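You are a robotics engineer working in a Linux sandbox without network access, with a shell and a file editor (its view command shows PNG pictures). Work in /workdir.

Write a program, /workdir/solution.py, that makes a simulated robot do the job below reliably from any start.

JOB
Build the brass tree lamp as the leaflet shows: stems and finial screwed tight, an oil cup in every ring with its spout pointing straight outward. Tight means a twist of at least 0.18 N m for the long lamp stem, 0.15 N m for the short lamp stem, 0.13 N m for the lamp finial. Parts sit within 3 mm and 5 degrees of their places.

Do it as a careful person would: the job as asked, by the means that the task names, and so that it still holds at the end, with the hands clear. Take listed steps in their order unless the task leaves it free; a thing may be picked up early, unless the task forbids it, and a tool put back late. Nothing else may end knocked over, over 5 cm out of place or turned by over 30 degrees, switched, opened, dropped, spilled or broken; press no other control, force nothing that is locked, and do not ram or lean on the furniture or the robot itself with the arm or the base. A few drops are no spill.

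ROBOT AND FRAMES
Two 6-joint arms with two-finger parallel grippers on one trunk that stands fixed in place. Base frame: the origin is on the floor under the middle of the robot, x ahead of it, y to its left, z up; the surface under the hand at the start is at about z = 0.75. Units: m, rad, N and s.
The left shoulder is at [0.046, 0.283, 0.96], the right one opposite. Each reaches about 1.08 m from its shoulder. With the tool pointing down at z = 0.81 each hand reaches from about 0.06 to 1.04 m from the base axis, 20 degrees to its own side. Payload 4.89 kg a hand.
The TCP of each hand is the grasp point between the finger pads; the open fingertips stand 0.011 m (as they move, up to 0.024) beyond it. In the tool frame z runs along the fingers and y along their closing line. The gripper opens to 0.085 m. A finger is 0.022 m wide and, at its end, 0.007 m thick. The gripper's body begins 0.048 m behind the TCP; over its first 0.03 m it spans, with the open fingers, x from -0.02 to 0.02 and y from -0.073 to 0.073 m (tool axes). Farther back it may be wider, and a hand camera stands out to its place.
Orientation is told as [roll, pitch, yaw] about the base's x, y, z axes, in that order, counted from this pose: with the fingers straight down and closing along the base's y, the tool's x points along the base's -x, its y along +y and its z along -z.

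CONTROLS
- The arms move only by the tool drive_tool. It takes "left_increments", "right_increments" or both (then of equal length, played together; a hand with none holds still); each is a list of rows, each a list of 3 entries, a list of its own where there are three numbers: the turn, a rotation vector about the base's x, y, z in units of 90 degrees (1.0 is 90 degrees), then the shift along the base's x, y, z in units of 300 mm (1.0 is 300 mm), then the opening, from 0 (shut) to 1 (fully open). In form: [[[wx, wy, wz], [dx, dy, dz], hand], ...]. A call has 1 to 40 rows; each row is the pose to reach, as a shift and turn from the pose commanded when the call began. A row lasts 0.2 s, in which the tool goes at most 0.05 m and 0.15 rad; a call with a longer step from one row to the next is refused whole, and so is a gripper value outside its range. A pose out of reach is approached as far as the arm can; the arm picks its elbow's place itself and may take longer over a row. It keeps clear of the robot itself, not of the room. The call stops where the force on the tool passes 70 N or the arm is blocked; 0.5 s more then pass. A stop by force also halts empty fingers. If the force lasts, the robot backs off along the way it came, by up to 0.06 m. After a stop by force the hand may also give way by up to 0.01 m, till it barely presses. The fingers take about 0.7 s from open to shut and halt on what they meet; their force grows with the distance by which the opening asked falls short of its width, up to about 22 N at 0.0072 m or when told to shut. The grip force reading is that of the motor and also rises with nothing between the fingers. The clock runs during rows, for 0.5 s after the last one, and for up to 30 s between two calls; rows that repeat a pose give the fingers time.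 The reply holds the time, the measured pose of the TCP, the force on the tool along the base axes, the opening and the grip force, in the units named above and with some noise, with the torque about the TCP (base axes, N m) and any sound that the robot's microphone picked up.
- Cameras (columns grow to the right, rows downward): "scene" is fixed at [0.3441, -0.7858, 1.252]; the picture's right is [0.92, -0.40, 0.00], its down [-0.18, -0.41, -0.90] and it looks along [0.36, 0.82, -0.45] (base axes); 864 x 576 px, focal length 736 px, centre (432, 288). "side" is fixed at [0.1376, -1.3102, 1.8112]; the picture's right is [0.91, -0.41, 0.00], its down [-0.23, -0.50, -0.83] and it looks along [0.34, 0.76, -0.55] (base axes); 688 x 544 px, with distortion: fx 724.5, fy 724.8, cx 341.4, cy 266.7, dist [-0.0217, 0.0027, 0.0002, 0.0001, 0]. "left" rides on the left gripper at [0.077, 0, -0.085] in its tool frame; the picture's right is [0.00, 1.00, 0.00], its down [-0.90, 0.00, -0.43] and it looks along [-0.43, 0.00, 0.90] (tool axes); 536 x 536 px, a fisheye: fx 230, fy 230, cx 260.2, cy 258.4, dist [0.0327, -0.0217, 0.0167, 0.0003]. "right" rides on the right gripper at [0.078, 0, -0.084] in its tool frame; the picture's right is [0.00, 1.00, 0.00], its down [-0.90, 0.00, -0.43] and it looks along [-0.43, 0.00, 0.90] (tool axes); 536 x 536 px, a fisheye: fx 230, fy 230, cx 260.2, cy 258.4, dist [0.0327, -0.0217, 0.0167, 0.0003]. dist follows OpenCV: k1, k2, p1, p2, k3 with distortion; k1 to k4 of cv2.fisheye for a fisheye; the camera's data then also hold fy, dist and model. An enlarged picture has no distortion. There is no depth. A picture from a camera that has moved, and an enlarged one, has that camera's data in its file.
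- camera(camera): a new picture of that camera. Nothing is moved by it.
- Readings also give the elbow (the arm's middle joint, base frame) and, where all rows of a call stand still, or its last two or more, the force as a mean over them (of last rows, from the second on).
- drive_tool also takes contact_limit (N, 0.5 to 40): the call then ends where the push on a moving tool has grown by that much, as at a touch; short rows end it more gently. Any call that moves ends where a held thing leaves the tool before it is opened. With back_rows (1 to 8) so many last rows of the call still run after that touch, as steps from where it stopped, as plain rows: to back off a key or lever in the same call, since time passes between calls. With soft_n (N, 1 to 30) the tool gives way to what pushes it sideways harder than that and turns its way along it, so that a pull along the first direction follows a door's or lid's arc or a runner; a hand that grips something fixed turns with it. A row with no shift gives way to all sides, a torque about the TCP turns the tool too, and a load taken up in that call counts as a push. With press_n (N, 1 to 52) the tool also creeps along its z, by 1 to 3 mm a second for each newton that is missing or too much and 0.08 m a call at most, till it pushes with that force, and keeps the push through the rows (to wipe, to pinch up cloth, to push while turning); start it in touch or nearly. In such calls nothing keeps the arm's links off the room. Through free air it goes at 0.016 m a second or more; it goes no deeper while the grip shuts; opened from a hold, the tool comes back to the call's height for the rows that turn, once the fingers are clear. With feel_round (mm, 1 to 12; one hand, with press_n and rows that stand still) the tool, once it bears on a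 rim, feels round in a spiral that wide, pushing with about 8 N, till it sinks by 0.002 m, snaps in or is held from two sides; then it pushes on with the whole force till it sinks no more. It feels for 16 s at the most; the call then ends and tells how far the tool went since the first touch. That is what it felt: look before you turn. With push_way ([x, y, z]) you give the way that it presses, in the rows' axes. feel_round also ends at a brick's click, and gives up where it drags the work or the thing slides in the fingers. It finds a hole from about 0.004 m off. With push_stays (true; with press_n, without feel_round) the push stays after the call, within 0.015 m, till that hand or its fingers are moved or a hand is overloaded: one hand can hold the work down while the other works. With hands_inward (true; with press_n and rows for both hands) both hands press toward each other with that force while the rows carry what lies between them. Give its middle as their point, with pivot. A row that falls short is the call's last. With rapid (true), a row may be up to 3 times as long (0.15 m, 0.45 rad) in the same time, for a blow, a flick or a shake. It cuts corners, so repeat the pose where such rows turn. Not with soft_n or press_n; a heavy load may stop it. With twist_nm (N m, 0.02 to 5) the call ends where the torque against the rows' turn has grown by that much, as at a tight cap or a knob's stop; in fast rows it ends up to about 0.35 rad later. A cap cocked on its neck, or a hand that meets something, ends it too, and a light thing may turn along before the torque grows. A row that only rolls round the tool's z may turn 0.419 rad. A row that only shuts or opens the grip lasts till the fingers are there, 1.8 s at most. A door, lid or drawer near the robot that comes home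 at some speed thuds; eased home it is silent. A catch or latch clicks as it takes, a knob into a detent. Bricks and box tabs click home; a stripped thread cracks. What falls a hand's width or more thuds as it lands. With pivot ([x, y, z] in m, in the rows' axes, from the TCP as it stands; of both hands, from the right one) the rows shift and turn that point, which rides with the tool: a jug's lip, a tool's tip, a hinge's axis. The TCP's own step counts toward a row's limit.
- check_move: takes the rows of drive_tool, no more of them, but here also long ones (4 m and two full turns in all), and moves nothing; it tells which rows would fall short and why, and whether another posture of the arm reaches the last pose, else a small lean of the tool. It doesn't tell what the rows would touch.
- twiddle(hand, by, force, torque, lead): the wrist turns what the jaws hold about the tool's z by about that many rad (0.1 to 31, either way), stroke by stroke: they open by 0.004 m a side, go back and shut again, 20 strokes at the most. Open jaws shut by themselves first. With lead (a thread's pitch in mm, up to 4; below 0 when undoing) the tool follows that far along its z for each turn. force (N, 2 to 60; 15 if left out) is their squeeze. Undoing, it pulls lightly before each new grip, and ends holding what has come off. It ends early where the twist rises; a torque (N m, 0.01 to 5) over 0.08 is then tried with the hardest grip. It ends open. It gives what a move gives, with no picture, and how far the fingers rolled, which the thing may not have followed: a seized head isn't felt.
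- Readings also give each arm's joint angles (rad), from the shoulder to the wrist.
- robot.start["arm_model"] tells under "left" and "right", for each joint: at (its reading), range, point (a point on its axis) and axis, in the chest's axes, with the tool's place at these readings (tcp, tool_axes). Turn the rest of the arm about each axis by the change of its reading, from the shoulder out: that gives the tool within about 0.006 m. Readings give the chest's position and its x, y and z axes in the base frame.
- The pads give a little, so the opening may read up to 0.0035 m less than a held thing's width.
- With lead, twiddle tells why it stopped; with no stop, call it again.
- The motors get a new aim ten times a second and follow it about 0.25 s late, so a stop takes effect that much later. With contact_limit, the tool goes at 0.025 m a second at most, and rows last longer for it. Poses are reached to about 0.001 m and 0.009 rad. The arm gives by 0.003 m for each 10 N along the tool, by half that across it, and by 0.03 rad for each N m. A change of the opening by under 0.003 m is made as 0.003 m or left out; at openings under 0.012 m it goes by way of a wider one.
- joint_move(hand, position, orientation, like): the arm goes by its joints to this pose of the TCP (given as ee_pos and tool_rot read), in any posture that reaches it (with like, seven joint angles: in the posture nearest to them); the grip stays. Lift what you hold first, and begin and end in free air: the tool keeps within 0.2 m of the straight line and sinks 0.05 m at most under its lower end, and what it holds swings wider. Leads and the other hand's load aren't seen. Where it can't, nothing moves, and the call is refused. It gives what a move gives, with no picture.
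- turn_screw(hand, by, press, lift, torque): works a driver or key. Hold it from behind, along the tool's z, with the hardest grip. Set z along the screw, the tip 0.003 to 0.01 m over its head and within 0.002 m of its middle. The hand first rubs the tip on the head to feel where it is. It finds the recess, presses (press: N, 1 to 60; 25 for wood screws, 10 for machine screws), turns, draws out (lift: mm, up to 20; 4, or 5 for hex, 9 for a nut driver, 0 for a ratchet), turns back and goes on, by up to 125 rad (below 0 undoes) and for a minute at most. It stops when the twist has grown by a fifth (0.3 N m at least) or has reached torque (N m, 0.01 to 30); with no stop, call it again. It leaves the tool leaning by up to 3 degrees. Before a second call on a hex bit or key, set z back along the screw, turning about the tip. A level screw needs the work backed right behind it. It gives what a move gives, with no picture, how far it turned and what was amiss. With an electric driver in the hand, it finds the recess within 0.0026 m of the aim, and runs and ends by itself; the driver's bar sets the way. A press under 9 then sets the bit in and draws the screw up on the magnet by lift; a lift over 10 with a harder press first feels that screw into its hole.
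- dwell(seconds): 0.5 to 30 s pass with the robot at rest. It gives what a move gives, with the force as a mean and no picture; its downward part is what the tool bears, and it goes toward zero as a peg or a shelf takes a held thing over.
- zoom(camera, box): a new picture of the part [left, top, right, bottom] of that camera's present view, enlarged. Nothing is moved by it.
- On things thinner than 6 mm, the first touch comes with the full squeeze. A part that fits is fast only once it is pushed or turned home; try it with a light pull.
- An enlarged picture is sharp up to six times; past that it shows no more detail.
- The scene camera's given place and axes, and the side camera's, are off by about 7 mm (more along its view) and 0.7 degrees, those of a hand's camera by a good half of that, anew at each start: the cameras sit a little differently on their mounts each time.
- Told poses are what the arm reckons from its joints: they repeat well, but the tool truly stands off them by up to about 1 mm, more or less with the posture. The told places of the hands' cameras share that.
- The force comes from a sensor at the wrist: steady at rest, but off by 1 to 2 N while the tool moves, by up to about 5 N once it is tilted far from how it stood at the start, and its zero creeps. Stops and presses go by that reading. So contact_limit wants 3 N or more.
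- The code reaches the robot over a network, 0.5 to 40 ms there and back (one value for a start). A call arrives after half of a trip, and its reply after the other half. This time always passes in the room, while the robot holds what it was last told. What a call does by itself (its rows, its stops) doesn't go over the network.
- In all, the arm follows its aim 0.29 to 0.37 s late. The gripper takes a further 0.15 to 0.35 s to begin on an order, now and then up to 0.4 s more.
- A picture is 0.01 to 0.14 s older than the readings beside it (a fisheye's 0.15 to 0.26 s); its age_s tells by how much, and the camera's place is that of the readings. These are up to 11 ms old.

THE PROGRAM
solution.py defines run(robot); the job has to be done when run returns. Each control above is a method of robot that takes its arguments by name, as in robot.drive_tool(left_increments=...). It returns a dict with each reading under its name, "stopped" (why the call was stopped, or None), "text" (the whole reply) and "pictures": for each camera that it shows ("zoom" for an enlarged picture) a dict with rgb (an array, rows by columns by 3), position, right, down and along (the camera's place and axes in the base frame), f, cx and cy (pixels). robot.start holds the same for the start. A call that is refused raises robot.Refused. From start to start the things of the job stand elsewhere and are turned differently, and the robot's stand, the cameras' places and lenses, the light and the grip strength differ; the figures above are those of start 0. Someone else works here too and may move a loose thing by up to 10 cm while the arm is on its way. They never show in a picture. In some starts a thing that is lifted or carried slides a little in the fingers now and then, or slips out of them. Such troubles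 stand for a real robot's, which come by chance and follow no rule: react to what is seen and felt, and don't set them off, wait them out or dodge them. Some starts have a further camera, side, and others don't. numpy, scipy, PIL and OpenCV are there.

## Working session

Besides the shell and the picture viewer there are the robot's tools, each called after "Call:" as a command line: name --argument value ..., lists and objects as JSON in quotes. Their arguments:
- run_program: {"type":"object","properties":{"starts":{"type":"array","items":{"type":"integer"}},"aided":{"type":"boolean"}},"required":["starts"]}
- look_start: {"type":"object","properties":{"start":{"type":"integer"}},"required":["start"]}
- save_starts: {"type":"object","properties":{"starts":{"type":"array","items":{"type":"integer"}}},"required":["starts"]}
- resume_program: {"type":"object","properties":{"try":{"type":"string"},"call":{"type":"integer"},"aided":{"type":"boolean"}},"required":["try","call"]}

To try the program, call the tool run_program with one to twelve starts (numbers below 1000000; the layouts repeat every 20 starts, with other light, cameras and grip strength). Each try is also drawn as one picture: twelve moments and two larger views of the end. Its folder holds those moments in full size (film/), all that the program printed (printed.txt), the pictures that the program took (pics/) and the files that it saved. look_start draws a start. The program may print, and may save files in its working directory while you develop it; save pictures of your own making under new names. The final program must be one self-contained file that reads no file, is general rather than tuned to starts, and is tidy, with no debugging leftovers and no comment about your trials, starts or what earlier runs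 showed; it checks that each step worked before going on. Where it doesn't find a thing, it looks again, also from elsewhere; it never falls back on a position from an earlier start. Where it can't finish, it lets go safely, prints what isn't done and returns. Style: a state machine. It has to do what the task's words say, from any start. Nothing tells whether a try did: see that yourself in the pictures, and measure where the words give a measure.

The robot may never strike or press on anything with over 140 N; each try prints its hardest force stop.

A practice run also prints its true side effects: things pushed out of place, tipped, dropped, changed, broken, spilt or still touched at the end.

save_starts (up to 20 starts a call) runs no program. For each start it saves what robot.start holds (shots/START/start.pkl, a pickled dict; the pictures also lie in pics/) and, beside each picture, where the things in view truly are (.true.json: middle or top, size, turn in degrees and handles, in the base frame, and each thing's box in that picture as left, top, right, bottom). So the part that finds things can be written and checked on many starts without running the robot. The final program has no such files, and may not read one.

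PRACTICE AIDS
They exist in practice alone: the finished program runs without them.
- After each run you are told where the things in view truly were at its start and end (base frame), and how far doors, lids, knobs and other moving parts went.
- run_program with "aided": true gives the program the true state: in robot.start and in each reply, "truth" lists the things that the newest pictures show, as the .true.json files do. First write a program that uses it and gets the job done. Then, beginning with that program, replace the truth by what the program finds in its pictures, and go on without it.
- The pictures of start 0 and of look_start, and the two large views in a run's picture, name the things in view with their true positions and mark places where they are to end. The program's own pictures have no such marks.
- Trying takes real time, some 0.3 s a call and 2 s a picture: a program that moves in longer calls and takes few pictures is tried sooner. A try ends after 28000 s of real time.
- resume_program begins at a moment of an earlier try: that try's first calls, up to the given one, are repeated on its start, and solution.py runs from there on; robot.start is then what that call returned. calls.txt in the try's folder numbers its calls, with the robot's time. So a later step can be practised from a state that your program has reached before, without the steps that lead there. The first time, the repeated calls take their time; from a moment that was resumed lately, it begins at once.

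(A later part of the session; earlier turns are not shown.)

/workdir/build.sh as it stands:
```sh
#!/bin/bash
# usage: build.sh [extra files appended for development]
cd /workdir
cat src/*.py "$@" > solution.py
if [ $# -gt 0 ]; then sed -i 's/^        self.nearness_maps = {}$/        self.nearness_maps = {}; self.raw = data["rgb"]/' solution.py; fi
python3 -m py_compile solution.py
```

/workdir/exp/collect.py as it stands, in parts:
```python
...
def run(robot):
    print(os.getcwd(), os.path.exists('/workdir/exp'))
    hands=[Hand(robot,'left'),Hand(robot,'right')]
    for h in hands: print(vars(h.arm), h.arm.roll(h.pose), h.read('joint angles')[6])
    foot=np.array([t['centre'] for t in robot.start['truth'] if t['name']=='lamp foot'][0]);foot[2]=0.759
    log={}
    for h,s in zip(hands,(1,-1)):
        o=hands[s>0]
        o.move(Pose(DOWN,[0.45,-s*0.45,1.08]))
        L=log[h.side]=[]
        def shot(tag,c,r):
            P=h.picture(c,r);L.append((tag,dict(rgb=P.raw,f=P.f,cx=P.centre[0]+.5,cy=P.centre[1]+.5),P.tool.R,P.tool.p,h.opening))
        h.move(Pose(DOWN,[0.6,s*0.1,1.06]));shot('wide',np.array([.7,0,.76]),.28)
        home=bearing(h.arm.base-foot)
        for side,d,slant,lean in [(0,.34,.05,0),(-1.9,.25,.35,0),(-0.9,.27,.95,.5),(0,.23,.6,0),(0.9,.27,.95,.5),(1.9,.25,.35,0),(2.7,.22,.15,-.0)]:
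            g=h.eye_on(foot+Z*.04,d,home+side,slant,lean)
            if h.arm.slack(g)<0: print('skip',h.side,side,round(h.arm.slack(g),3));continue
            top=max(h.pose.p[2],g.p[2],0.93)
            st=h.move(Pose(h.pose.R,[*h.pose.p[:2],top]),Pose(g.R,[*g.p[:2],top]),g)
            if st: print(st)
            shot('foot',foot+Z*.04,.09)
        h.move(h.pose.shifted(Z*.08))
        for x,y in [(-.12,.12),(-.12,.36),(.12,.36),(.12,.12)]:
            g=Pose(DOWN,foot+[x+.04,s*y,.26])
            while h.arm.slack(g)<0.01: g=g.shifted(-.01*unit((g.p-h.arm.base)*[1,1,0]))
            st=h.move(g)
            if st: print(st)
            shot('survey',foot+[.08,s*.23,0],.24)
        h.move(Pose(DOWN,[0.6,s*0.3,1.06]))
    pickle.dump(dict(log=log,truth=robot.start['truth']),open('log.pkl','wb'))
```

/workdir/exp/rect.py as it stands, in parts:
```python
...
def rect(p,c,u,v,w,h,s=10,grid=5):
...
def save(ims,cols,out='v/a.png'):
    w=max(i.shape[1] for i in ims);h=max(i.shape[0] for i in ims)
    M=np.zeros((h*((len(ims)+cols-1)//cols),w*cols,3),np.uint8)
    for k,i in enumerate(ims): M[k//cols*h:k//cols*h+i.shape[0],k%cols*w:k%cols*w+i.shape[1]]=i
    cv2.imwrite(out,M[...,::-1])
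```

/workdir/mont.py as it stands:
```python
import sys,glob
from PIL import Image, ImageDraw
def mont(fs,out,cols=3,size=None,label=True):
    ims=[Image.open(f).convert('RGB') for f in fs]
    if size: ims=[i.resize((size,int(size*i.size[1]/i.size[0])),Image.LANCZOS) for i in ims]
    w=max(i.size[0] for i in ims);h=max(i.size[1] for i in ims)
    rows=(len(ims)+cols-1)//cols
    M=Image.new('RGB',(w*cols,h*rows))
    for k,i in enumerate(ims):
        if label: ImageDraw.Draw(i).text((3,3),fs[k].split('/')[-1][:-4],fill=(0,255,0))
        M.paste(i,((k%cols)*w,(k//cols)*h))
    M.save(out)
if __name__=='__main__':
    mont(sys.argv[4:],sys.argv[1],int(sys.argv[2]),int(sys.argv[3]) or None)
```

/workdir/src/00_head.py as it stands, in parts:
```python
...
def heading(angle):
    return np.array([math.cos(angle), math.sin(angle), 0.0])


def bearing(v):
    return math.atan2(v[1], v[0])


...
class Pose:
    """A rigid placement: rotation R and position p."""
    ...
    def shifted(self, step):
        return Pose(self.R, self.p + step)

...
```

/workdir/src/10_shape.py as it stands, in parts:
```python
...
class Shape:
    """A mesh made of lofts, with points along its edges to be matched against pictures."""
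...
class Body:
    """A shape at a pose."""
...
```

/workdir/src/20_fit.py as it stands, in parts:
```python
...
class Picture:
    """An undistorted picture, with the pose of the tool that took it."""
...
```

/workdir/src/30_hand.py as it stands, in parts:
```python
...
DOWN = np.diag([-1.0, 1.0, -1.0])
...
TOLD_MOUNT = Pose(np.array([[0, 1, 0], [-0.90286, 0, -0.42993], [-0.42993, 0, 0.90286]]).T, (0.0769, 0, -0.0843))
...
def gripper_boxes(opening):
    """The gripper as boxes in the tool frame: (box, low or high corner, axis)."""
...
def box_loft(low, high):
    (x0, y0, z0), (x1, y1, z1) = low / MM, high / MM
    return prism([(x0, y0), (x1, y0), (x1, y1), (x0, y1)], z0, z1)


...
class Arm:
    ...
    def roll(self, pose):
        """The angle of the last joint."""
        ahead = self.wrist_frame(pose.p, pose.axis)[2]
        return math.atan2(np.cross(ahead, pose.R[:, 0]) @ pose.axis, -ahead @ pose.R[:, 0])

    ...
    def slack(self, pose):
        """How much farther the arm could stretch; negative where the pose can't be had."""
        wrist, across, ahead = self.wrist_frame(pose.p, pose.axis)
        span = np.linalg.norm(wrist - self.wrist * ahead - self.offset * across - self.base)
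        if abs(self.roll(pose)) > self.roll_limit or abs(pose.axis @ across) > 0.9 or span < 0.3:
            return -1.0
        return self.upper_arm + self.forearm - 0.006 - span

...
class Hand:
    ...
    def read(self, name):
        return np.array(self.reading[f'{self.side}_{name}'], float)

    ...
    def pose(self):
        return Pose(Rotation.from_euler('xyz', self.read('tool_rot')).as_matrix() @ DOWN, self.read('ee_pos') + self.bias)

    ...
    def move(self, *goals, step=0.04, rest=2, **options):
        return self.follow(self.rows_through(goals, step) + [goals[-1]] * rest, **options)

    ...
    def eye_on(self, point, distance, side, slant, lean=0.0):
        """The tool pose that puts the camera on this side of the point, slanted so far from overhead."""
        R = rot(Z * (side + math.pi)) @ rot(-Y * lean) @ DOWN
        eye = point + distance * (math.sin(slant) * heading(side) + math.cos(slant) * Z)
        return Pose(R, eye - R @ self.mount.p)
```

View /workdir/runs/007_start0/film.png

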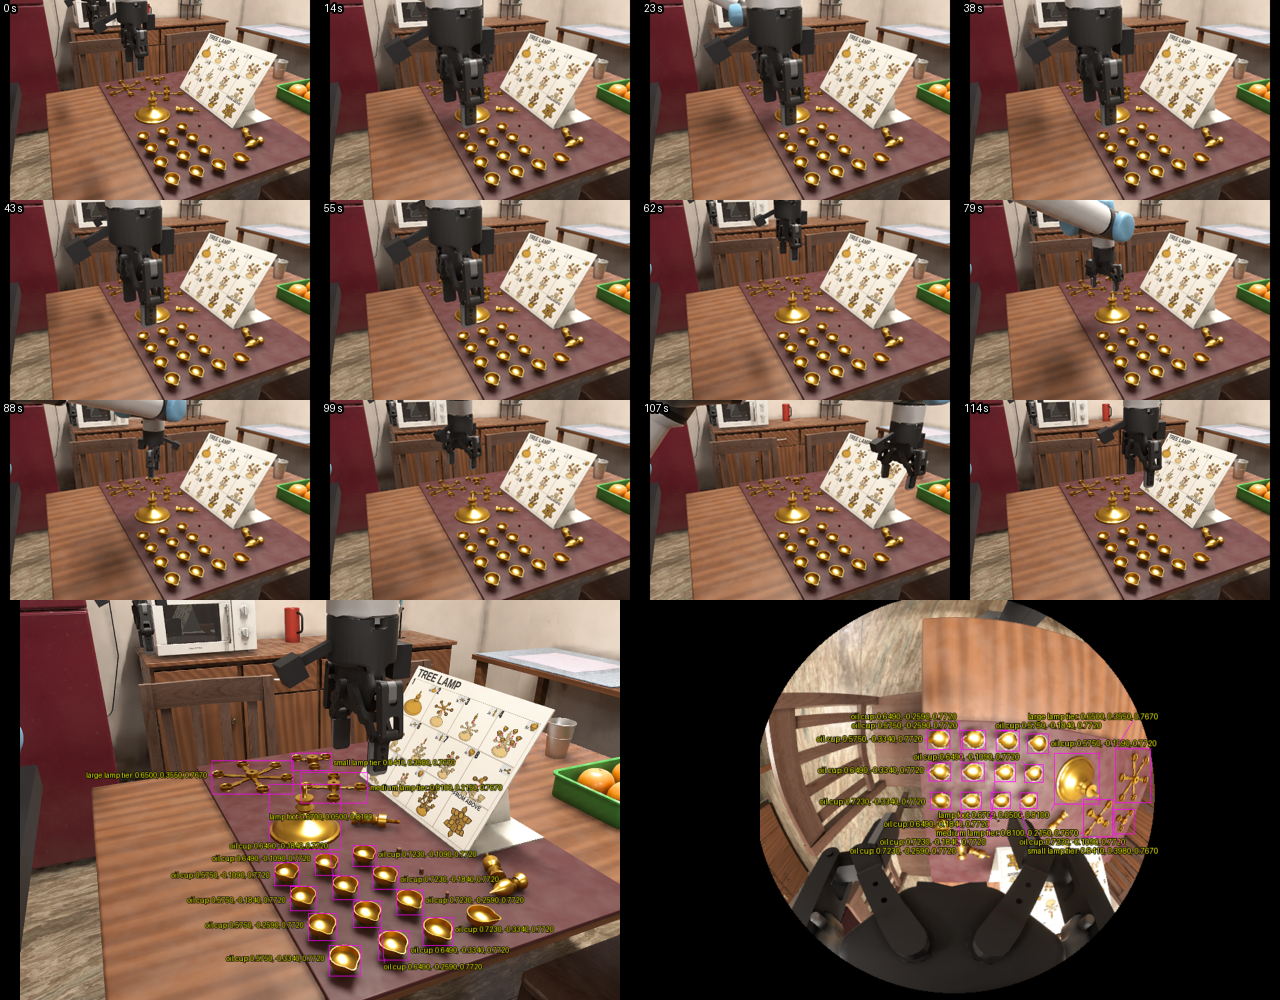

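```bash
cd /workdir && python3 mont.py v/a.png 6 260 runs/007_start0/pics/*_zoom.png
```

```text
(no output)
```

View /workdir/v/a.png

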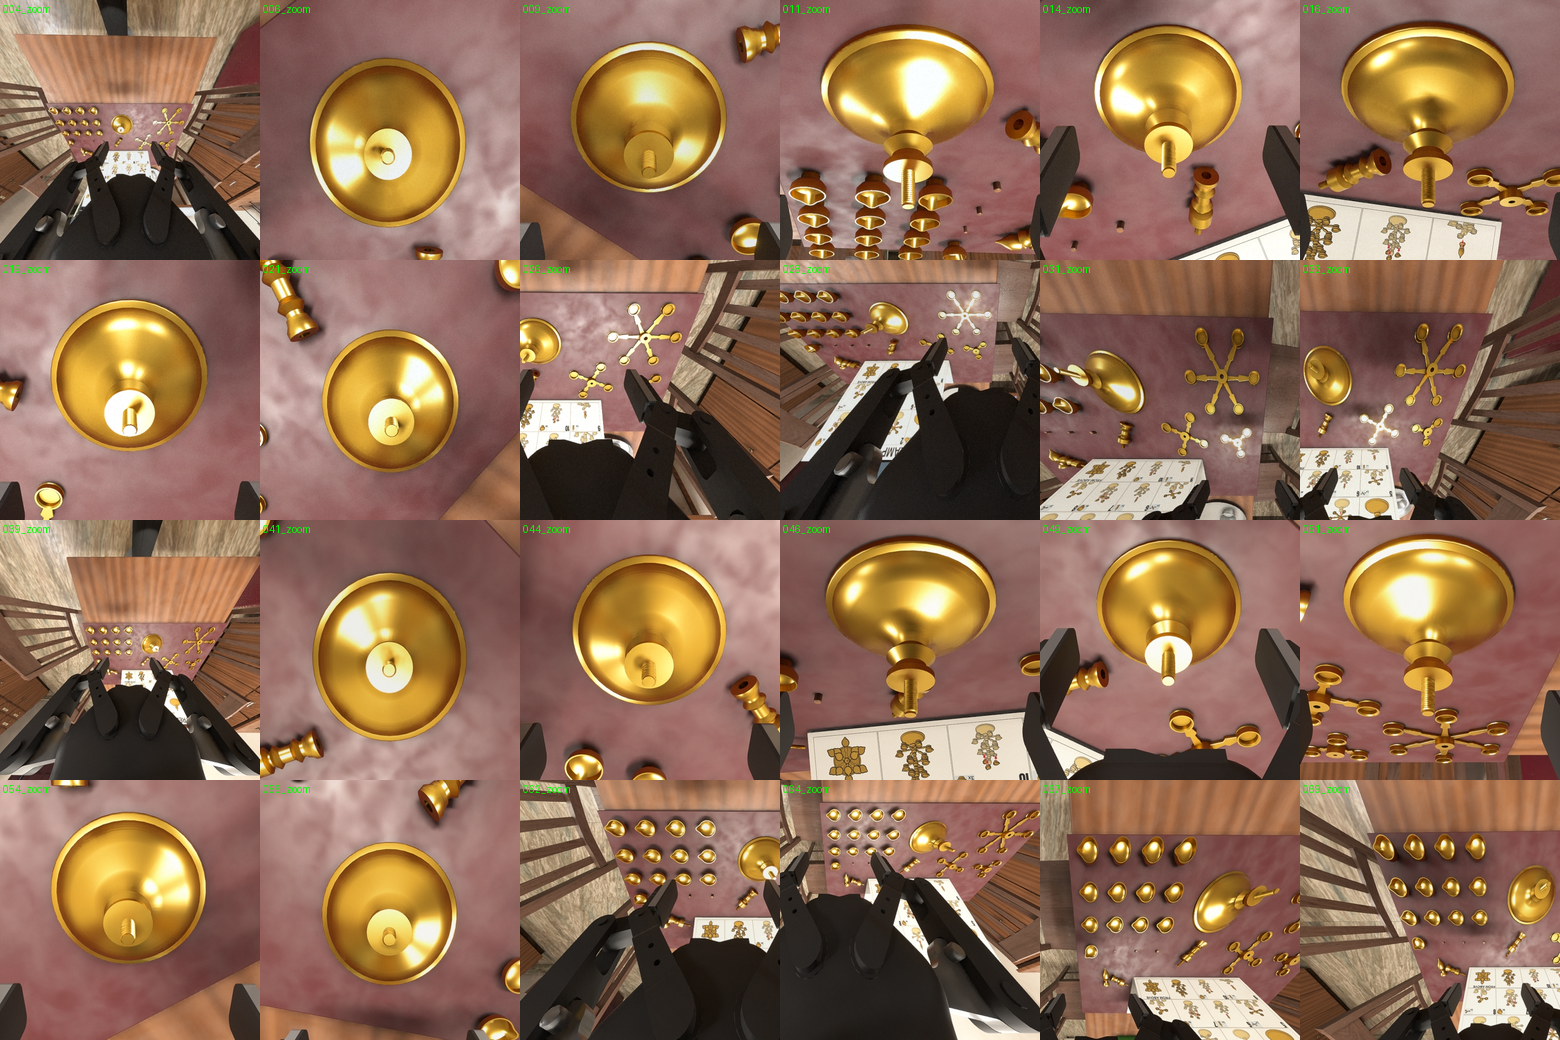

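```bash
cd /workdir && ls shots/0 shots/0/pics && python3 - <<'E'
import json,glob,numpy as np,pickle,cv2
for s in range(20):
    T={}
    for f in glob.glob(f'shots/{s}/**/*.true.json',recursive=True):
        d=json.load(open(f))
        for t in (d if isinstance(d,list) else d.get('things',d)):
            if t['name']!='oil cup': T[t['name']]=t['centre']
    st=pickle.load(open(f'shots/{s}/start.pkl','rb'))
    b={k:np.array(st['arm_model'][k]['point'][0])+st['chest position'] for k in('left','right')}
    f=np.array(T['lamp foot'])
    print(s,f[:2],'dR %.3f dL %.3f'%(np.linalg.norm((f-b['right'])[:2]),np.linalg.norm((f-b['left'])[:2])),b['right'].round(3),{k:v[:2] for k,v in T.items() if k!='lamp foot'})
E
python3 mont.py v/a.png 5 380 $(for s in $(seq 0 19); do ls shots/$s/pics/*scene.png 2>/dev/null || ls shots/$s/*scene.png; done)
```

```text
shots/0:
pics
start.pkl

shots/0/pics:
000_left.json
000_left.png
000_left.true.json
000_right.json
000_right.png
000_right.true.json
000_scene.json
000_scene.png
000_scene.true.json
000_side.json
000_side.png
000_side.true.json
0 [0.67 0.05] dR 0.770 dL 0.713 [ 0.06 -0.42  0.96] {'large lamp tier': [0.65, 0.355], 'medium lamp tier': [0.81, 0.215], 'small lamp tier': [0.841, 0.398]}
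1 [0.67 0.05] dR 0.770 dL 0.713 [ 0.06 -0.42  0.96] {'large lamp tier': [0.65, 0.355], 'medium lamp tier': [0.81, 0.215], 'small lamp tier': [0.841, 0.398]}
2 [0.72 0.1 ] dR 0.840 dL 0.733 [ 0.06 -0.42  0.96] {'large lamp tier': [0.7, 0.405], 'medium lamp tier': [0.86, 0.265], 'small lamp tier': [0.891, 0.448]}
3 [0.72 0.  ] dR 0.782 dL 0.782 [ 0.06 -0.42  0.96] {'large lamp tier': [0.7, 0.305], 'medium lamp tier': [0.86, 0.165], 'small lamp tier': [0.891, 0.348]}
4 [ 0.769 -0.071] dR 0.790 dL 0.863 [ 0.06 -0.42  0.96] {'large lamp tier': [0.7, 0.255], 'medium lamp tier': [0.86, 0.115], 'small lamp tier': [0.891, 0.298]}
5 [0.67 0.05] dR 0.770 dL 0.714 [ 0.06 -0.42  0.96] {'large lamp tier': [0.65, 0.355], 'medium lamp tier': [0.81, 0.215], 'small lamp tier': [0.841, 0.398]}
6 [0.67 0.05] dR 0.770 dL 0.713 [ 0.06 -0.42  0.96] {'large lamp tier': [0.65, 0.355], 'medium lamp tier': [0.81, 0.215], 'small lamp tier': [0.841, 0.398]}
7 [0.67 0.  ] dR 0.741 dL 0.741 [ 0.06 -0.42  0.96] {'large lamp tier': [0.65, 0.305], 'medium lamp tier': [0.81, 0.165], 'small lamp tier': [0.841, 0.348]}
8 [0.72 0.  ] dR 0.782 dL 0.782 [ 0.06 -0.42  0.96] {'large lamp tier': [0.7, 0.305], 'medium lamp tier': [0.86, 0.165], 'small lamp tier': [0.891, 0.348]}
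9 [0.69  0.169] dR 0.862 dL 0.678 [ 0.06 -0.42  0.96] {'large lamp tier': [0.7, 0.455], 'medium lamp tier': [0.86, 0.315], 'small lamp tier': [0.891, 0.498]}
10 [0.77 0.05] dR 0.852 dL 0.801 [ 0.06 -0.42  0.96] {'large lamp tier': [0.75, 0.355], 'medium lamp tier': [0.91, 0.215], 'small lamp tier': [0.941, 0.398]}
11 [0.67 0.05] dR 0.770 dL 0.713 [ 0.06 -0.42  0.96] {'large lamp tier': [0.65, 0.355], 'medium lamp tier': [0.81, 0.215], 'small lamp tier': [0.841, 0.398]}
12 [0.67 0.05] dR 0.770 dL 0.713 [ 0.06 -0.42  0.96] {'large lamp tier': [0.65, 0.355], 'medium lamp tier': [0.81, 0.215], 'small lamp tier': [0.841, 0.398]}
13 [0.72  0.035] dR 0.802 dL 0.764 [ 0.06 -0.42  0.96] {'large lamp tier': [0.65, 0.355], 'medium lamp tier': [0.81, 0.215], 'small lamp tier': [0.841, 0.398]}
14 [0.67 0.  ] dR 0.740 dL 0.740 [ 0.06 -0.42  0.96] {'large lamp tier': [0.65, 0.305], 'medium lamp tier': [0.81, 0.165], 'small lamp tier': [0.841, 0.348]}
15 [0.67 0.05] dR 0.770 dL 0.713 [ 0.06 -0.42  0.96] {'large lamp tier': [0.65, 0.355], 'medium lamp tier': [0.81, 0.215], 'small lamp tier': [0.841, 0.398]}
16 [0.62 0.1 ] dR 0.764 dL 0.645 [ 0.06 -0.42  0.96] {'large lamp tier': [0.6, 0.405], 'medium lamp tier': [0.76, 0.265], 'small lamp tier': [0.791, 0.448]}
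17 [0.62 0.  ] dR 0.700 dL 0.700 [ 0.06 -0.42  0.96] {'large lamp tier': [0.6, 0.305], 'medium lamp tier': [0.76, 0.165], 'small lamp tier': [0.791, 0.348]}
18 [ 0.71  -0.019] dR 0.764 dL 0.784 [ 0.06 -0.42  0.96] {'large lamp tier': [0.7, 0.306], 'medium lamp tier': [0.86, 0.165], 'small lamp tier': [0.891, 0.348]}
19 [0.62 0.1 ] dR 0.764 dL 0.645 [ 0.06 -0.42  0.96] {'large lamp tier': [0.6, 0.405], 'medium lamp tier': [0.76, 0.265], 'small lamp tier': [0.791, 0.448]}
```

View /workdir/v/a.png

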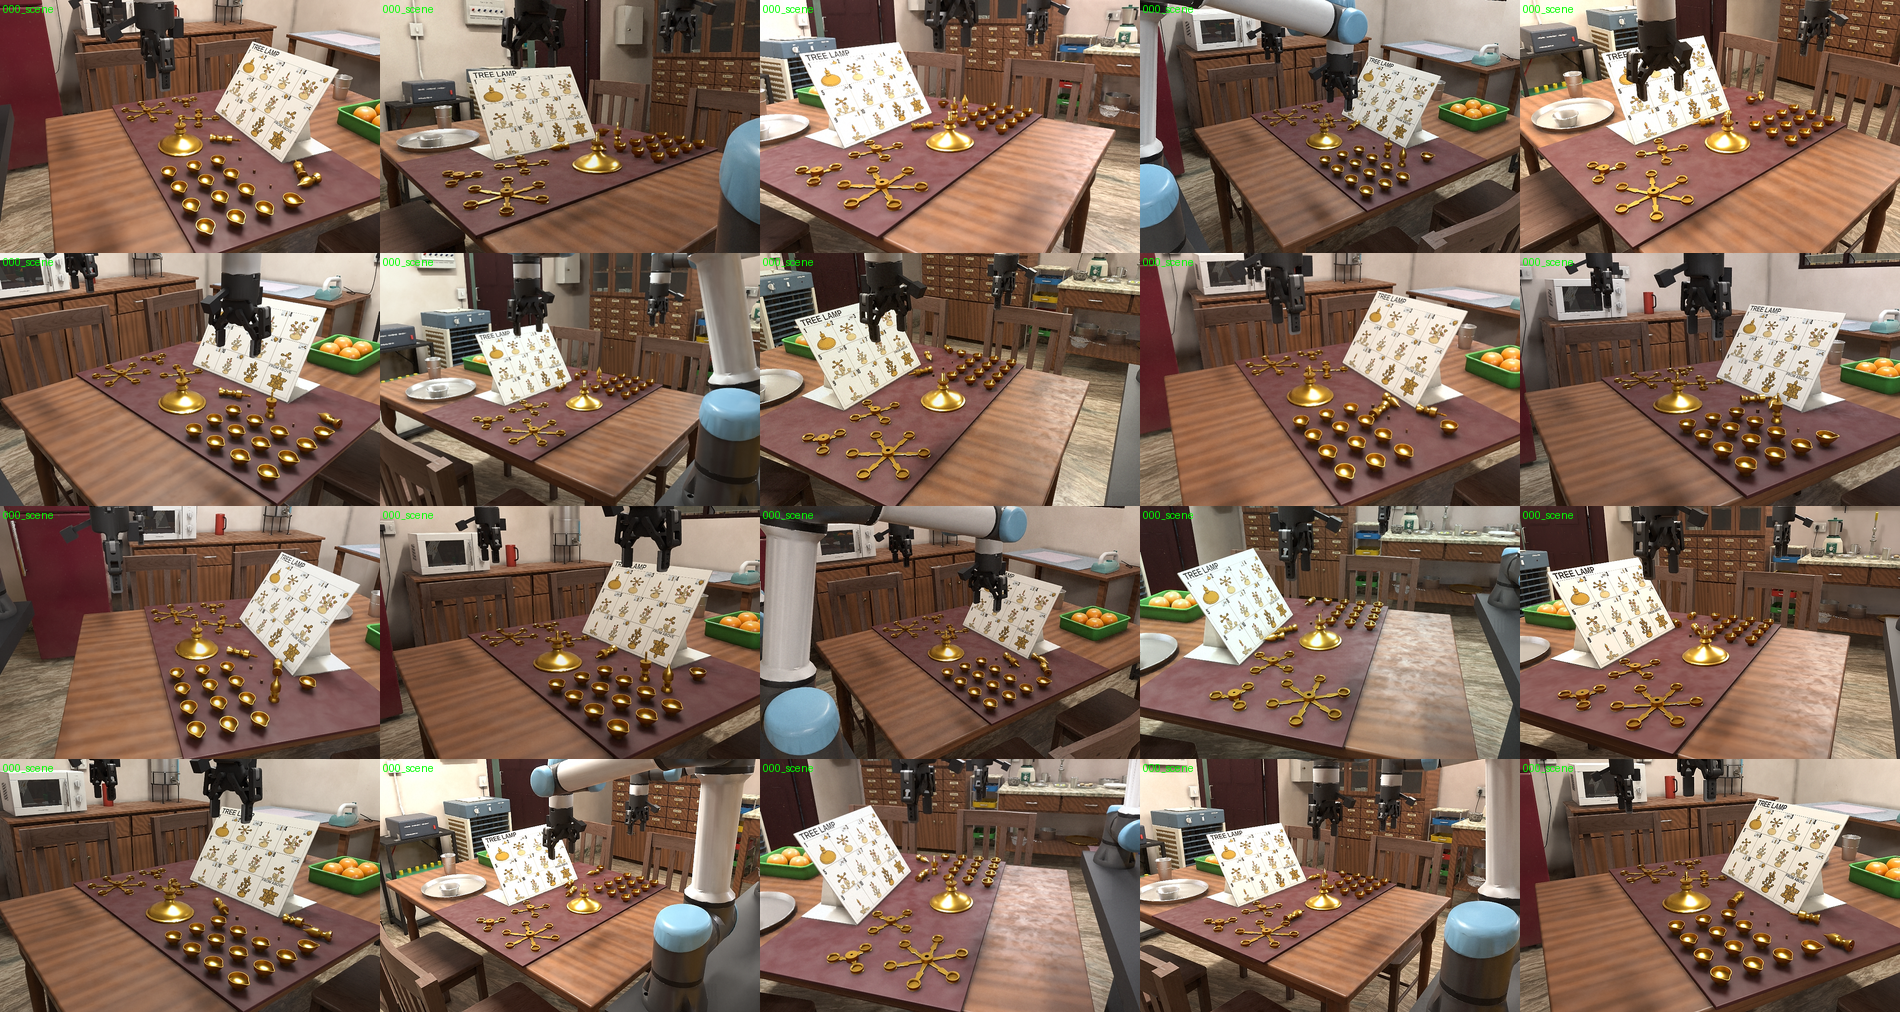

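```bash
cd /workdir && python3 - <<'E'
s=open('exp/collect.py').read()
a=s.index("        for x,y in [(-.12,.12)");b=s.index("        h.move(Pose(DOWN,[0.6,s*0.3,1.06]))")
s=s[:a]+'''        for x,y,side in [(.62,.02,0),(.62,.22,0),(.62,.42,0),(.88,.42,2.2),(.88,.22,2.2),(.88,.02,2.2)]:
            c=np.array([x,s*y,.759]);home=bearing(h.arm.base-c)
            for slant in np.arange(0,.6,.03):
                g=h.eye_on(c,.39,home+s*side,0).shifted(.39*slant*heading(home))
                if h.arm.slack(g)>0.01: break
            print(h.side,x,y,round(slant,2),g.p.round(2),round(h.arm.roll(g),2))
            st=h.move(g)
            if st: print(st)
            shot('survey',c,.21)
'''+s[b:]
s=s.replace("    for h in hands: print(vars(h.arm), h.arm.roll(h.pose), h.read('joint angles')[6])\n","").replace("    print(os.getcwd(), os.path.exists('/workdir/exp'))\n","")
s=s.replace("h.move(Pose(DOWN,[0.6,s*0.1,1.06]));shot('wide',np.array([.7,0,.76]),.28)","h.move(Pose(DOWN,[0.76,s*0.1,1.12]));shot('wide',np.array([.72,0,.76]),.3)")
s=s.replace("h.move(h.pose.shifted(Z*.08))","h.move(Pose(h.pose.R,[*h.pose.p[:2],1.06]))")
open('exp/collect.py','w').write(s)
E
./build.sh exp/collect.py
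```

```text
(no output)
```

Call:
run_program --starts '[1,4,8,10,13,18]' --aided true

```text
start 1: the program ran to its end; ended at 134 s after 62 calls; force stops 0; side effects: none; picture: runs/008_start1/film.png
truly, at the start (base frame, m): lamp foot middle [0.67, 0.05, 0.81], turned -90.0 degrees; oil cup middle [0.575, -0.109, 0.772], turned -90.0 degrees; oil cup middle [0.575, -0.184, 0.772], turned -90.0 degrees; oil cup middle [0.575, -0.259, 0.772], turned -90.0 degrees; large lamp tier middle [0.65, 0.355, 0.767], turned 0.0 degrees; oil cup middle [0.649, -0.109, 0.772], turned -90.0 degrees; oil cup middle [0.649, -0.184, 0.772], turned -90.0 degrees; medium lamp tier middle [0.81, 0.215, 0.767], turned -70.0 degrees; oil cup middle [0.575, -0.334, 0.772], turned -90.0 degrees; oil cup middle [0.649, -0.259, 0.772], turned -90.0 degrees; oil cup middle [0.649, -0.334, 0.772], turned -90.0 degrees; oil cup middle [0.723, -0.109, 0.772], turned -90.0 degrees; small lamp tier middle [0.841, 0.398, 0.767], turned -75.0 degrees; oil cup middle [0.723, -0.184, 0.772], turned -90.0 degrees; oil cup middle [0.723, -0.259, 0.772], turned -90.0 degrees; oil cup middle [0.723, -0.334, 0.772], turned -90.0 degrees
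truly, at the end (base frame, m): lamp foot middle [0.67, 0.05, 0.81], turned -90.0 degrees; oil cup middle [0.575, -0.109, 0.772], turned -90.0 degrees; oil cup middle [0.575, -0.184, 0.772], turned -90.0 degrees; oil cup middle [0.575, -0.259, 0.772], turned -90.0 degrees; large lamp tier middle [0.65, 0.355, 0.767], turned 0.0 degrees; oil cup middle [0.649, -0.109, 0.772], turned -90.0 degrees; oil cup middle [0.649, -0.184, 0.772], turned -90.0 degrees; medium lamp tier middle [0.81, 0.215, 0.767], turned -70.0 degrees; oil cup middle [0.575, -0.334, 0.772], turned -90.0 degrees; oil cup middle [0.649, -0.259, 0.772], turned -90.0 degrees; oil cup middle [0.649, -0.334, 0.772], turned -90.0 degrees; oil cup middle [0.723, -0.109, 0.772], turned -90.0 degrees; small lamp tier middle [0.841, 0.398, 0.767], turned -75.0 degrees; oil cup middle [0.723, -0.184, 0.772], turned -90.0 degrees; oil cup middle [0.723, -0.259, 0.772], turned -90.0 degrees; oil cup middle [0.723, -0.334, 0.772], turned -90.0 degrees
left 0.62 0.02 0.0 [ 0.68 -0.02  1.06] -0.18
left 0.62 0.22 0.0 [0.69 0.19 1.06] -0.2
left 0.62 0.42 0.0 [0.7  0.42 1.06] -0.21
left 0.88 0.42 0.0 [0.83 0.48 1.06] 1.95
left 0.88 0.22 0.0 [0.85 0.29 1.06] 1.95
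left 0.88 0.02 0.12 [0.82 0.12 1.06] 1.96
right 0.62 0.02 0.0 [0.68 0.02 1.06] 0.18
right 0.62 0.22 0.0 [ 0.69 -0.19  1.06] 0.2
right 0.62 0.42 0.0 [ 0.7  -0.42  1.06] 0.21
right 0.88 0.42 0.0 [ 0.83 -0.48  1.06] -1.95
right 0.88 0.22 0.0 [ 0.85 -0.29  1.06] -1.95
right 0.88 0.02 0.12 [ 0.82 -0.12  1.06] -1.96

start 4: the program ran to its end; ended at 124 s after 58 calls; force stops 0; side effects: none; picture: runs/008_start4/film.png
truly, at the start (base frame, m): lamp foot middle [0.769, -0.071, 0.81], turned 90.0 degrees; oil cup middle [0.625, -0.209, 0.772], turned -90.0 degrees; oil cup middle [0.625, -0.284, 0.772], turned -90.0 degrees; oil cup middle [0.625, -0.359, 0.772], turned -90.0 degrees; large lamp tier middle [0.7, 0.255, 0.767], turned 0.0 degrees; oil cup middle [0.699, -0.209, 0.772], turned -90.0 degrees; oil cup middle [0.699, -0.284, 0.772], turned -90.0 degrees; medium lamp tier middle [0.86, 0.115, 0.767], turned -70.0 degrees; oil cup middle [0.625, -0.434, 0.772], turned -90.0 degrees; oil cup middle [0.699, -0.359, 0.772], turned -90.0 degrees; oil cup middle [0.699, -0.434, 0.772], turned -90.0 degrees; oil cup middle [0.773, -0.209, 0.772], turned -90.0 degrees; small lamp tier middle [0.891, 0.298, 0.767], turned -75.0 degrees; oil cup middle [0.773, -0.284, 0.772], turned -90.0 degrees; oil cup middle [0.773, -0.359, 0.772], turned -90.0 degrees; oil cup middle [0.773, -0.434, 0.772], turned -90.0 degrees
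truly, at the end (base frame, m): lamp foot middle [0.769, -0.071, 0.81], turned 90.0 degrees; oil cup middle [0.625, -0.209, 0.772], turned -90.0 degrees; oil cup middle [0.625, -0.284, 0.772], turned -90.0 degrees; oil cup middle [0.625, -0.359, 0.772], turned -90.0 degrees; large lamp tier middle [0.7, 0.255, 0.767], turned 0.0 degrees; oil cup middle [0.699, -0.209, 0.772], turned -90.0 degrees; oil cup middle [0.699, -0.284, 0.772], turned -90.0 degrees; medium lamp tier middle [0.86, 0.115, 0.767], turned -70.0 degrees; oil cup middle [0.625, -0.434, 0.772], turned -90.0 degrees; oil cup middle [0.699, -0.359, 0.772], turned -90.0 degrees; oil cup middle [0.699, -0.434, 0.772], turned -90.0 degrees; oil cup middle [0.773, -0.209, 0.772], turned -90.0 degrees; small lamp tier middle [0.891, 0.298, 0.767], turned -75.0 degrees; oil cup middle [0.773, -0.284, 0.772], turned -90.0 degrees; oil cup middle [0.773, -0.359, 0.772], turned -90.0 degrees; oil cup middle [0.773, -0.434, 0.772], turned -90.0 degrees
skip left 0 -0.068
left 0.62 0.02 0.0 [ 0.68 -0.02  1.06] -0.18
left 0.62 0.22 0.0 [0.69 0.19 1.06] -0.2
left 0.62 0.42 0.0 [0.7  0.42 1.06] -0.21
left 0.88 0.42 0.0 [0.83 0.48 1.06] 1.95
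left 0.88 0.22 0.0 [0.85 0.29 1.06] 1.95
left 0.88 0.02 0.12 [0.82 0.12 1.06] 1.96
skip right 0 -0.001
right 0.62 0.02 0.0 [0.68 0.02 1.06] 0.18
right 0.62 0.22 0.0 [ 0.69 -0.19  1.06] 0.2
right 0.62 0.42 0.0 [ 0.7  -0.42  1.06] 0.21
right 0.88 0.42 0.0 [ 0.83 -0.48  1.06] -1.95
right 0.88 0.22 0.0 [ 0.85 -0.29  1.06] -1.95
right 0.88 0.02 0.12 [ 0.82 -0.12  1.06] -1.96

start 8: the program ran to its end; ended at 131 s after 62 calls; force stops 0; side effects: none; picture: runs/008_start8/film.png
truly, at the start (base frame, m): lamp foot middle [0.72, 0.0, 0.81], turned -90.0 degrees; oil cup middle [0.625, -0.159, 0.772], turned -90.0 degrees; oil cup middle [0.625, -0.234, 0.772], turned -90.0 degrees; oil cup middle [0.625, -0.309, 0.772], turned -90.0 degrees; large lamp tier middle [0.7, 0.305, 0.767], turned 0.0 degrees; oil cup middle [0.699, -0.159, 0.772], turned -90.0 degrees; oil cup middle [0.699, -0.234, 0.772], turned -90.0 degrees; medium lamp tier middle [0.86, 0.165, 0.767], turned -70.0 degrees; oil cup middle [0.625, -0.384, 0.772], turned -90.0 degrees; oil cup middle [0.699, -0.309, 0.772], turned -90.0 degrees; oil cup middle [0.699, -0.384, 0.772], turned -90.0 degrees; oil cup middle [0.773, -0.159, 0.772], turned -90.0 degrees; small lamp tier middle [0.891, 0.348, 0.767], turned -75.0 degrees; oil cup middle [0.772, -0.236, 0.772], turned -94.0 degrees; oil cup middle [0.773, -0.309, 0.772], turned -90.0 degrees; oil cup middle [0.773, -0.384, 0.772], turned -90.0 degrees
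truly, at the end (base frame, m): lamp foot middle [0.72, 0.0, 0.81], turned -90.0 degrees; oil cup middle [0.625, -0.159, 0.772], turned -90.0 degrees; oil cup middle [0.625, -0.234, 0.772], turned -90.0 degrees; oil cup middle [0.625, -0.309, 0.772], turned -90.0 degrees; large lamp tier middle [0.7, 0.305, 0.767], turned 0.0 degrees; oil cup middle [0.699, -0.159, 0.772], turned -90.0 degrees; oil cup middle [0.699, -0.234, 0.772], turned -90.0 degrees; medium lamp tier middle [0.86, 0.165, 0.767], turned -70.0 degrees; oil cup middle [0.625, -0.384, 0.772], turned -90.0 degrees; oil cup middle [0.699, -0.309, 0.772], turned -90.0 degrees; oil cup middle [0.699, -0.384, 0.772], turned -90.0 degrees; oil cup middle [0.773, -0.159, 0.772], turned -90.0 degrees; small lamp tier middle [0.891, 0.348, 0.767], turned -75.0 degrees; oil cup middle [0.772, -0.236, 0.772], turned -94.0 degrees; oil cup middle [0.773, -0.309, 0.772], turned -90.0 degrees; oil cup middle [0.773, -0.384, 0.772], turned -90.0 degrees
left 0.62 0.02 0.0 [ 0.68 -0.02  1.06] -0.18
left 0.62 0.22 0.0 [0.69 0.19 1.06] -0.2
left 0.62 0.42 0.0 [0.7  0.42 1.06] -0.21
left 0.88 0.42 0.0 [0.83 0.48 1.06] 1.95
left 0.88 0.22 0.0 [0.85 0.29 1.06] 1.95
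left 0.88 0.02 0.12 [0.82 0.12 1.06] 1.96
right 0.62 0.02 0.0 [0.68 0.02 1.06] 0.18
right 0.62 0.22 0.0 [ 0.69 -0.19  1.06] 0.2
right 0.62 0.42 0.0 [ 0.7  -0.42  1.06] 0.21
right 0.88 0.42 0.0 [ 0.83 -0.48  1.06] -1.95
right 0.88 0.22 0.0 [ 0.85 -0.29  1.06] -1.95
right 0.88 0.02 0.12 [ 0.82 -0.12  1.06] -1.96

start 10: the program ran to its end; ended at 128 s after 58 calls; force stops 0; side effects: none; picture: runs/008_start10/film.png
truly, at the start (base frame, m): lamp foot middle [0.77, 0.05, 0.81], turned -90.0 degrees; oil cup middle [0.675, -0.109, 0.772], turned -90.0 degrees; oil cup middle [0.675, -0.184, 0.772], turned -90.0 degrees; oil cup middle [0.675, -0.259, 0.772], turned -90.0 degrees; large lamp tier middle [0.75, 0.355, 0.767], turned 0.0 degrees; oil cup middle [0.749, -0.109, 0.772], turned -90.0 degrees; oil cup middle [0.749, -0.184, 0.772], turned -90.0 degrees; medium lamp tier middle [0.91, 0.215, 0.767], turned -70.0 degrees; oil cup middle [0.675, -0.334, 0.772], turned -90.0 degrees; oil cup middle [0.749, -0.259, 0.772], turned -90.0 degrees; oil cup middle [0.749, -0.334, 0.772], turned -90.0 degrees; oil cup middle [0.823, -0.109, 0.772], turned -90.0 degrees; small lamp tier middle [0.941, 0.398, 0.767], turned -75.0 degrees; oil cup middle [0.823, -0.184, 0.772], turned -90.0 degrees; oil cup middle [0.823, -0.259, 0.772], turned -90.0 degrees; oil cup middle [0.823, -0.334, 0.772], turned -90.0 degrees
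truly, at the end (base frame, m): lamp foot middle [0.77, 0.05, 0.81], turned -90.0 degrees; oil cup middle [0.675, -0.109, 0.772], turned -90.0 degrees; oil cup middle [0.675, -0.184, 0.772], turned -90.0 degrees; oil cup middle [0.675, -0.259, 0.772], turned -90.0 degrees; large lamp tier middle [0.75, 0.355, 0.767], turned 0.0 degrees; oil cup middle [0.749, -0.109, 0.772], turned -90.0 degrees; oil cup middle [0.749, -0.184, 0.772], turned -90.0 degrees; medium lamp tier middle [0.91, 0.215, 0.767], turned -70.0 degrees; oil cup middle [0.675, -0.334, 0.772], turned -90.0 degrees; oil cup middle [0.749, -0.259, 0.772], turned -90.0 degrees; oil cup middle [0.749, -0.334, 0.772], turned -90.0 degrees; oil cup middle [0.823, -0.109, 0.772], turned -90.0 degrees; small lamp tier middle [0.941, 0.398, 0.767], turned -75.0 degrees; oil cup middle [0.823, -0.184, 0.772], turned -90.0 degrees; oil cup middle [0.823, -0.259, 0.772], turned -90.0 degrees; oil cup middle [0.823, -0.334, 0.772], turned -90.0 degrees
skip left 0 -0.011
left 0.62 0.02 0.0 [ 0.68 -0.02  1.06] -0.18
left 0.62 0.22 0.0 [0.69 0.19 1.06] -0.2
left 0.62 0.42 0.0 [0.7  0.42 1.06] -0.21
left 0.88 0.42 0.0 [0.83 0.48 1.06] 1.95
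left 0.88 0.22 0.0 [0.85 0.29 1.06] 1.95
left 0.88 0.02 0.12 [0.82 0.12 1.06] 1.96
skip right 0 -0.058
right 0.62 0.02 0.0 [0.68 0.02 1.06] 0.18
right 0.62 0.22 0.0 [ 0.69 -0.19  1.06] 0.2
right 0.62 0.42 0.0 [ 0.7  -0.42  1.06] 0.21
right 0.88 0.42 0.0 [ 0.83 -0.48  1.06] -1.95
right 0.88 0.22 0.0 [ 0.85 -0.29  1.06] -1.95
right 0.88 0.02 0.12 [ 0.82 -0.12  1.06] -1.96

start 13: the program ran to its end; ended at 130 s after 60 calls; force stops 0; side effects: none; picture: runs/008_start13/film.png
truly, at the start (base frame, m): lamp foot middle [0.72, 0.035, 0.81], turned -165.0 degrees; oil cup middle [0.575, -0.109, 0.772], turned -90.0 degrees; oil cup middle [0.575, -0.184, 0.772], turned -90.0 degrees; oil cup middle [0.575, -0.259, 0.772], turned -90.0 degrees; large lamp tier middle [0.65, 0.355, 0.767], turned 0.0 degrees; oil cup middle [0.649, -0.109, 0.772], turned -90.0 degrees; oil cup middle [0.649, -0.184, 0.772], turned -90.0 degrees; medium lamp tier middle [0.81, 0.215, 0.767], turned -70.0 degrees; oil cup middle [0.575, -0.334, 0.772], turned -90.0 degrees; oil cup middle [0.649, -0.259, 0.772], turned -90.0 degrees; oil cup middle [0.649, -0.334, 0.772], turned -90.0 degrees; oil cup middle [0.723, -0.109, 0.772], turned -90.0 degrees; small lamp tier middle [0.841, 0.398, 0.767], turned -75.0 degrees; oil cup middle [0.723, -0.184, 0.772], turned -90.0 degrees; oil cup middle [0.723, -0.259, 0.772], turned -90.0 degrees; oil cup middle [0.723, -0.334, 0.772], turned -90.0 degrees
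truly, at the end (base frame, m): lamp foot middle [0.72, 0.035, 0.81], turned -165.0 degrees; oil cup middle [0.575, -0.109, 0.772], turned -90.0 degrees; oil cup middle [0.575, -0.184, 0.772], turned -90.0 degrees; oil cup middle [0.575, -0.259, 0.772], turned -90.0 degrees; large lamp tier middle [0.65, 0.355, 0.767], turned 0.0 degrees; oil cup middle [0.649, -0.109, 0.772], turned -90.0 degrees; oil cup middle [0.649, -0.184, 0.772], turned -90.0 degrees; medium lamp tier middle [0.81, 0.215, 0.767], turned -70.0 degrees; oil cup middle [0.575, -0.334, 0.772], turned -90.0 degrees; oil cup middle [0.649, -0.259, 0.772], turned -90.0 degrees; oil cup middle [0.649, -0.334, 0.772], turned -90.0 degrees; oil cup middle [0.723, -0.109, 0.772], turned -90.0 degrees; small lamp tier middle [0.841, 0.398, 0.767], turned -75.0 degrees; oil cup middle [0.723, -0.184, 0.772], turned -90.0 degrees; oil cup middle [0.723, -0.259, 0.772], turned -90.0 degrees; oil cup middle [0.723, -0.334, 0.772], turned -90.0 degrees
left 0.62 0.02 0.0 [ 0.68 -0.02  1.06] -0.18
left 0.62 0.22 0.0 [0.69 0.19 1.06] -0.2
left 0.62 0.42 0.0 [0.7  0.42 1.06] -0.21
left 0.88 0.42 0.0 [0.83 0.48 1.06] 1.95
left 0.88 0.22 0.0 [0.85 0.29 1.06] 1.95
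left 0.88 0.02 0.12 [0.82 0.12 1.06] 1.96
skip right 0 -0.012
right 0.62 0.02 0.0 [0.68 0.02 1.06] 0.18
right 0.62 0.22 0.0 [ 0.69 -0.19  1.06] 0.2
right 0.62 0.42 0.0 [ 0.7  -0.42  1.06] 0.21
right 0.88 0.42 0.0 [ 0.83 -0.48  1.06] -1.95
right 0.88 0.22 0.0 [ 0.85 -0.29  1.06] -1.95
right 0.88 0.02 0.12 [ 0.82 -0.12  1.06] -1.96

start 18: the program ran to its end; ended at 133 s after 62 calls; force stops 0; side effects: none; picture: runs/008_start18/film.png
truly, at the start (base frame, m): lamp foot middle [0.71, -0.019, 0.81], turned -80.0 degrees; oil cup middle [0.625, -0.159, 0.772], turned -90.0 degrees; oil cup middle [0.625, -0.234, 0.772], turned -90.0 degrees; oil cup middle [0.625, -0.309, 0.772], turned -90.0 degrees; large lamp tier middle [0.7, 0.306, 0.767], turned -1.0 degrees; oil cup middle [0.699, -0.159, 0.772], turned -90.0 degrees; oil cup middle [0.699, -0.234, 0.772], turned -90.0 degrees; medium lamp tier middle [0.86, 0.165, 0.767], turned -70.0 degrees; oil cup middle [0.625, -0.384, 0.772], turned -90.0 degrees; oil cup middle [0.699, -0.309, 0.772], turned -90.0 degrees; oil cup middle [0.699, -0.384, 0.772], turned -90.0 degrees; oil cup middle [0.773, -0.159, 0.772], turned -90.0 degrees; small lamp tier middle [0.891, 0.348, 0.767], turned -75.0 degrees; oil cup middle [0.773, -0.234, 0.772], turned -90.0 degrees; oil cup middle [0.773, -0.309, 0.772], turned -90.0 degrees; oil cup middle [0.773, -0.384, 0.772], turned -90.0 degrees
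truly, at the end (base frame, m): lamp foot middle [0.71, -0.019, 0.81], turned -80.0 degrees; oil cup middle [0.625, -0.159, 0.772], turned -90.0 degrees; oil cup middle [0.625, -0.234, 0.772], turned -90.0 degrees; oil cup middle [0.625, -0.309, 0.772], turned -90.0 degrees; large lamp tier middle [0.7, 0.306, 0.767], turned -1.0 degrees; oil cup middle [0.699, -0.159, 0.772], turned -90.0 degrees; oil cup middle [0.699, -0.234, 0.772], turned -90.0 degrees; medium lamp tier middle [0.86, 0.165, 0.767], turned -70.0 degrees; oil cup middle [0.625, -0.384, 0.772], turned -90.0 degrees; oil cup middle [0.699, -0.309, 0.772], turned -90.0 degrees; oil cup middle [0.699, -0.384, 0.772], turned -90.0 degrees; oil cup middle [0.773, -0.159, 0.772], turned -90.0 degrees; small lamp tier middle [0.891, 0.348, 0.767], turned -75.0 degrees; oil cup middle [0.773, -0.234, 0.772], turned -90.0 degrees; oil cup middle [0.773, -0.309, 0.772], turned -90.0 degrees; oil cup middle [0.773, -0.384, 0.772], turned -90.0 degrees
left 0.62 0.02 0.0 [ 0.68 -0.02  1.06] -0.18
left 0.62 0.22 0.0 [0.69 0.19 1.06] -0.2
left 0.62 0.42 0.0 [0.7  0.42 1.06] -0.21
left 0.88 0.42 0.0 [0.83 0.48 1.06] 1.95
left 0.88 0.22 0.0 [0.85 0.29 1.06] 1.95
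left 0.88 0.02 0.12 [0.82 0.12 1.06] 1.96
right 0.62 0.02 0.0 [0.68 0.02 1.06] 0.18
right 0.62 0.22 0.0 [ 0.69 -0.19  1.06] 0.2
right 0.62 0.42 0.0 [ 0.7  -0.42  1.06] 0.21
right 0.88 0.42 0.0 [ 0.83 -0.48  1.06] -1.95
right 0.88 0.22 0.0 [ 0.85 -0.29  1.06] -1.95
right 0.88 0.02 0.12 [ 0.82 -0.12  1.06] -1.96
```

```bash
ls /workdir/runs
```

```text
002_start0
003_start0
004_start1
005_start0
006_start0
007_start0
008_start1
008_start10
008_start13
008_start18
008_start4
008_start8
```

```bash
cd /workdir && cat >> exp/dev.py <<'E'
def load(run,mounts=None):
    d=pickle.load(open(f'/workdir/runs/{run}/log.pkl','rb'));out={}
    for side,L in d['log'].items():
        for tag,data,R,p,op in L:
            tool=Pose(R,p)
            P=Picture(data,tool,mounts[side] if mounts else TOLD_MOUNT,[Body(Shape([box_loft(*b) for b in gripper_boxes(op)[:8]],spacing=1.0),tool)]);P.raw=data['rgb']
            out.setdefault(side,{}).setdefault(tag,[]).append(P)
    return out,d['truth']
RUNS=['008_start%d'%s for s in (1,4,8,10,13,18)]
E
python3 - <<'E'
exec(open('exp/dev.py').read())
ims=[]
for r in RUNS:
    D,T=load(r)
    ims+=[cv2.resize(P.raw,(240,240),interpolation=cv2.INTER_AREA) for P in D['right']['wide']+D['right']['survey']+D['left']['survey'][4:5]]
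rect.save(ims,8)
E
```

```text
(no output)
```

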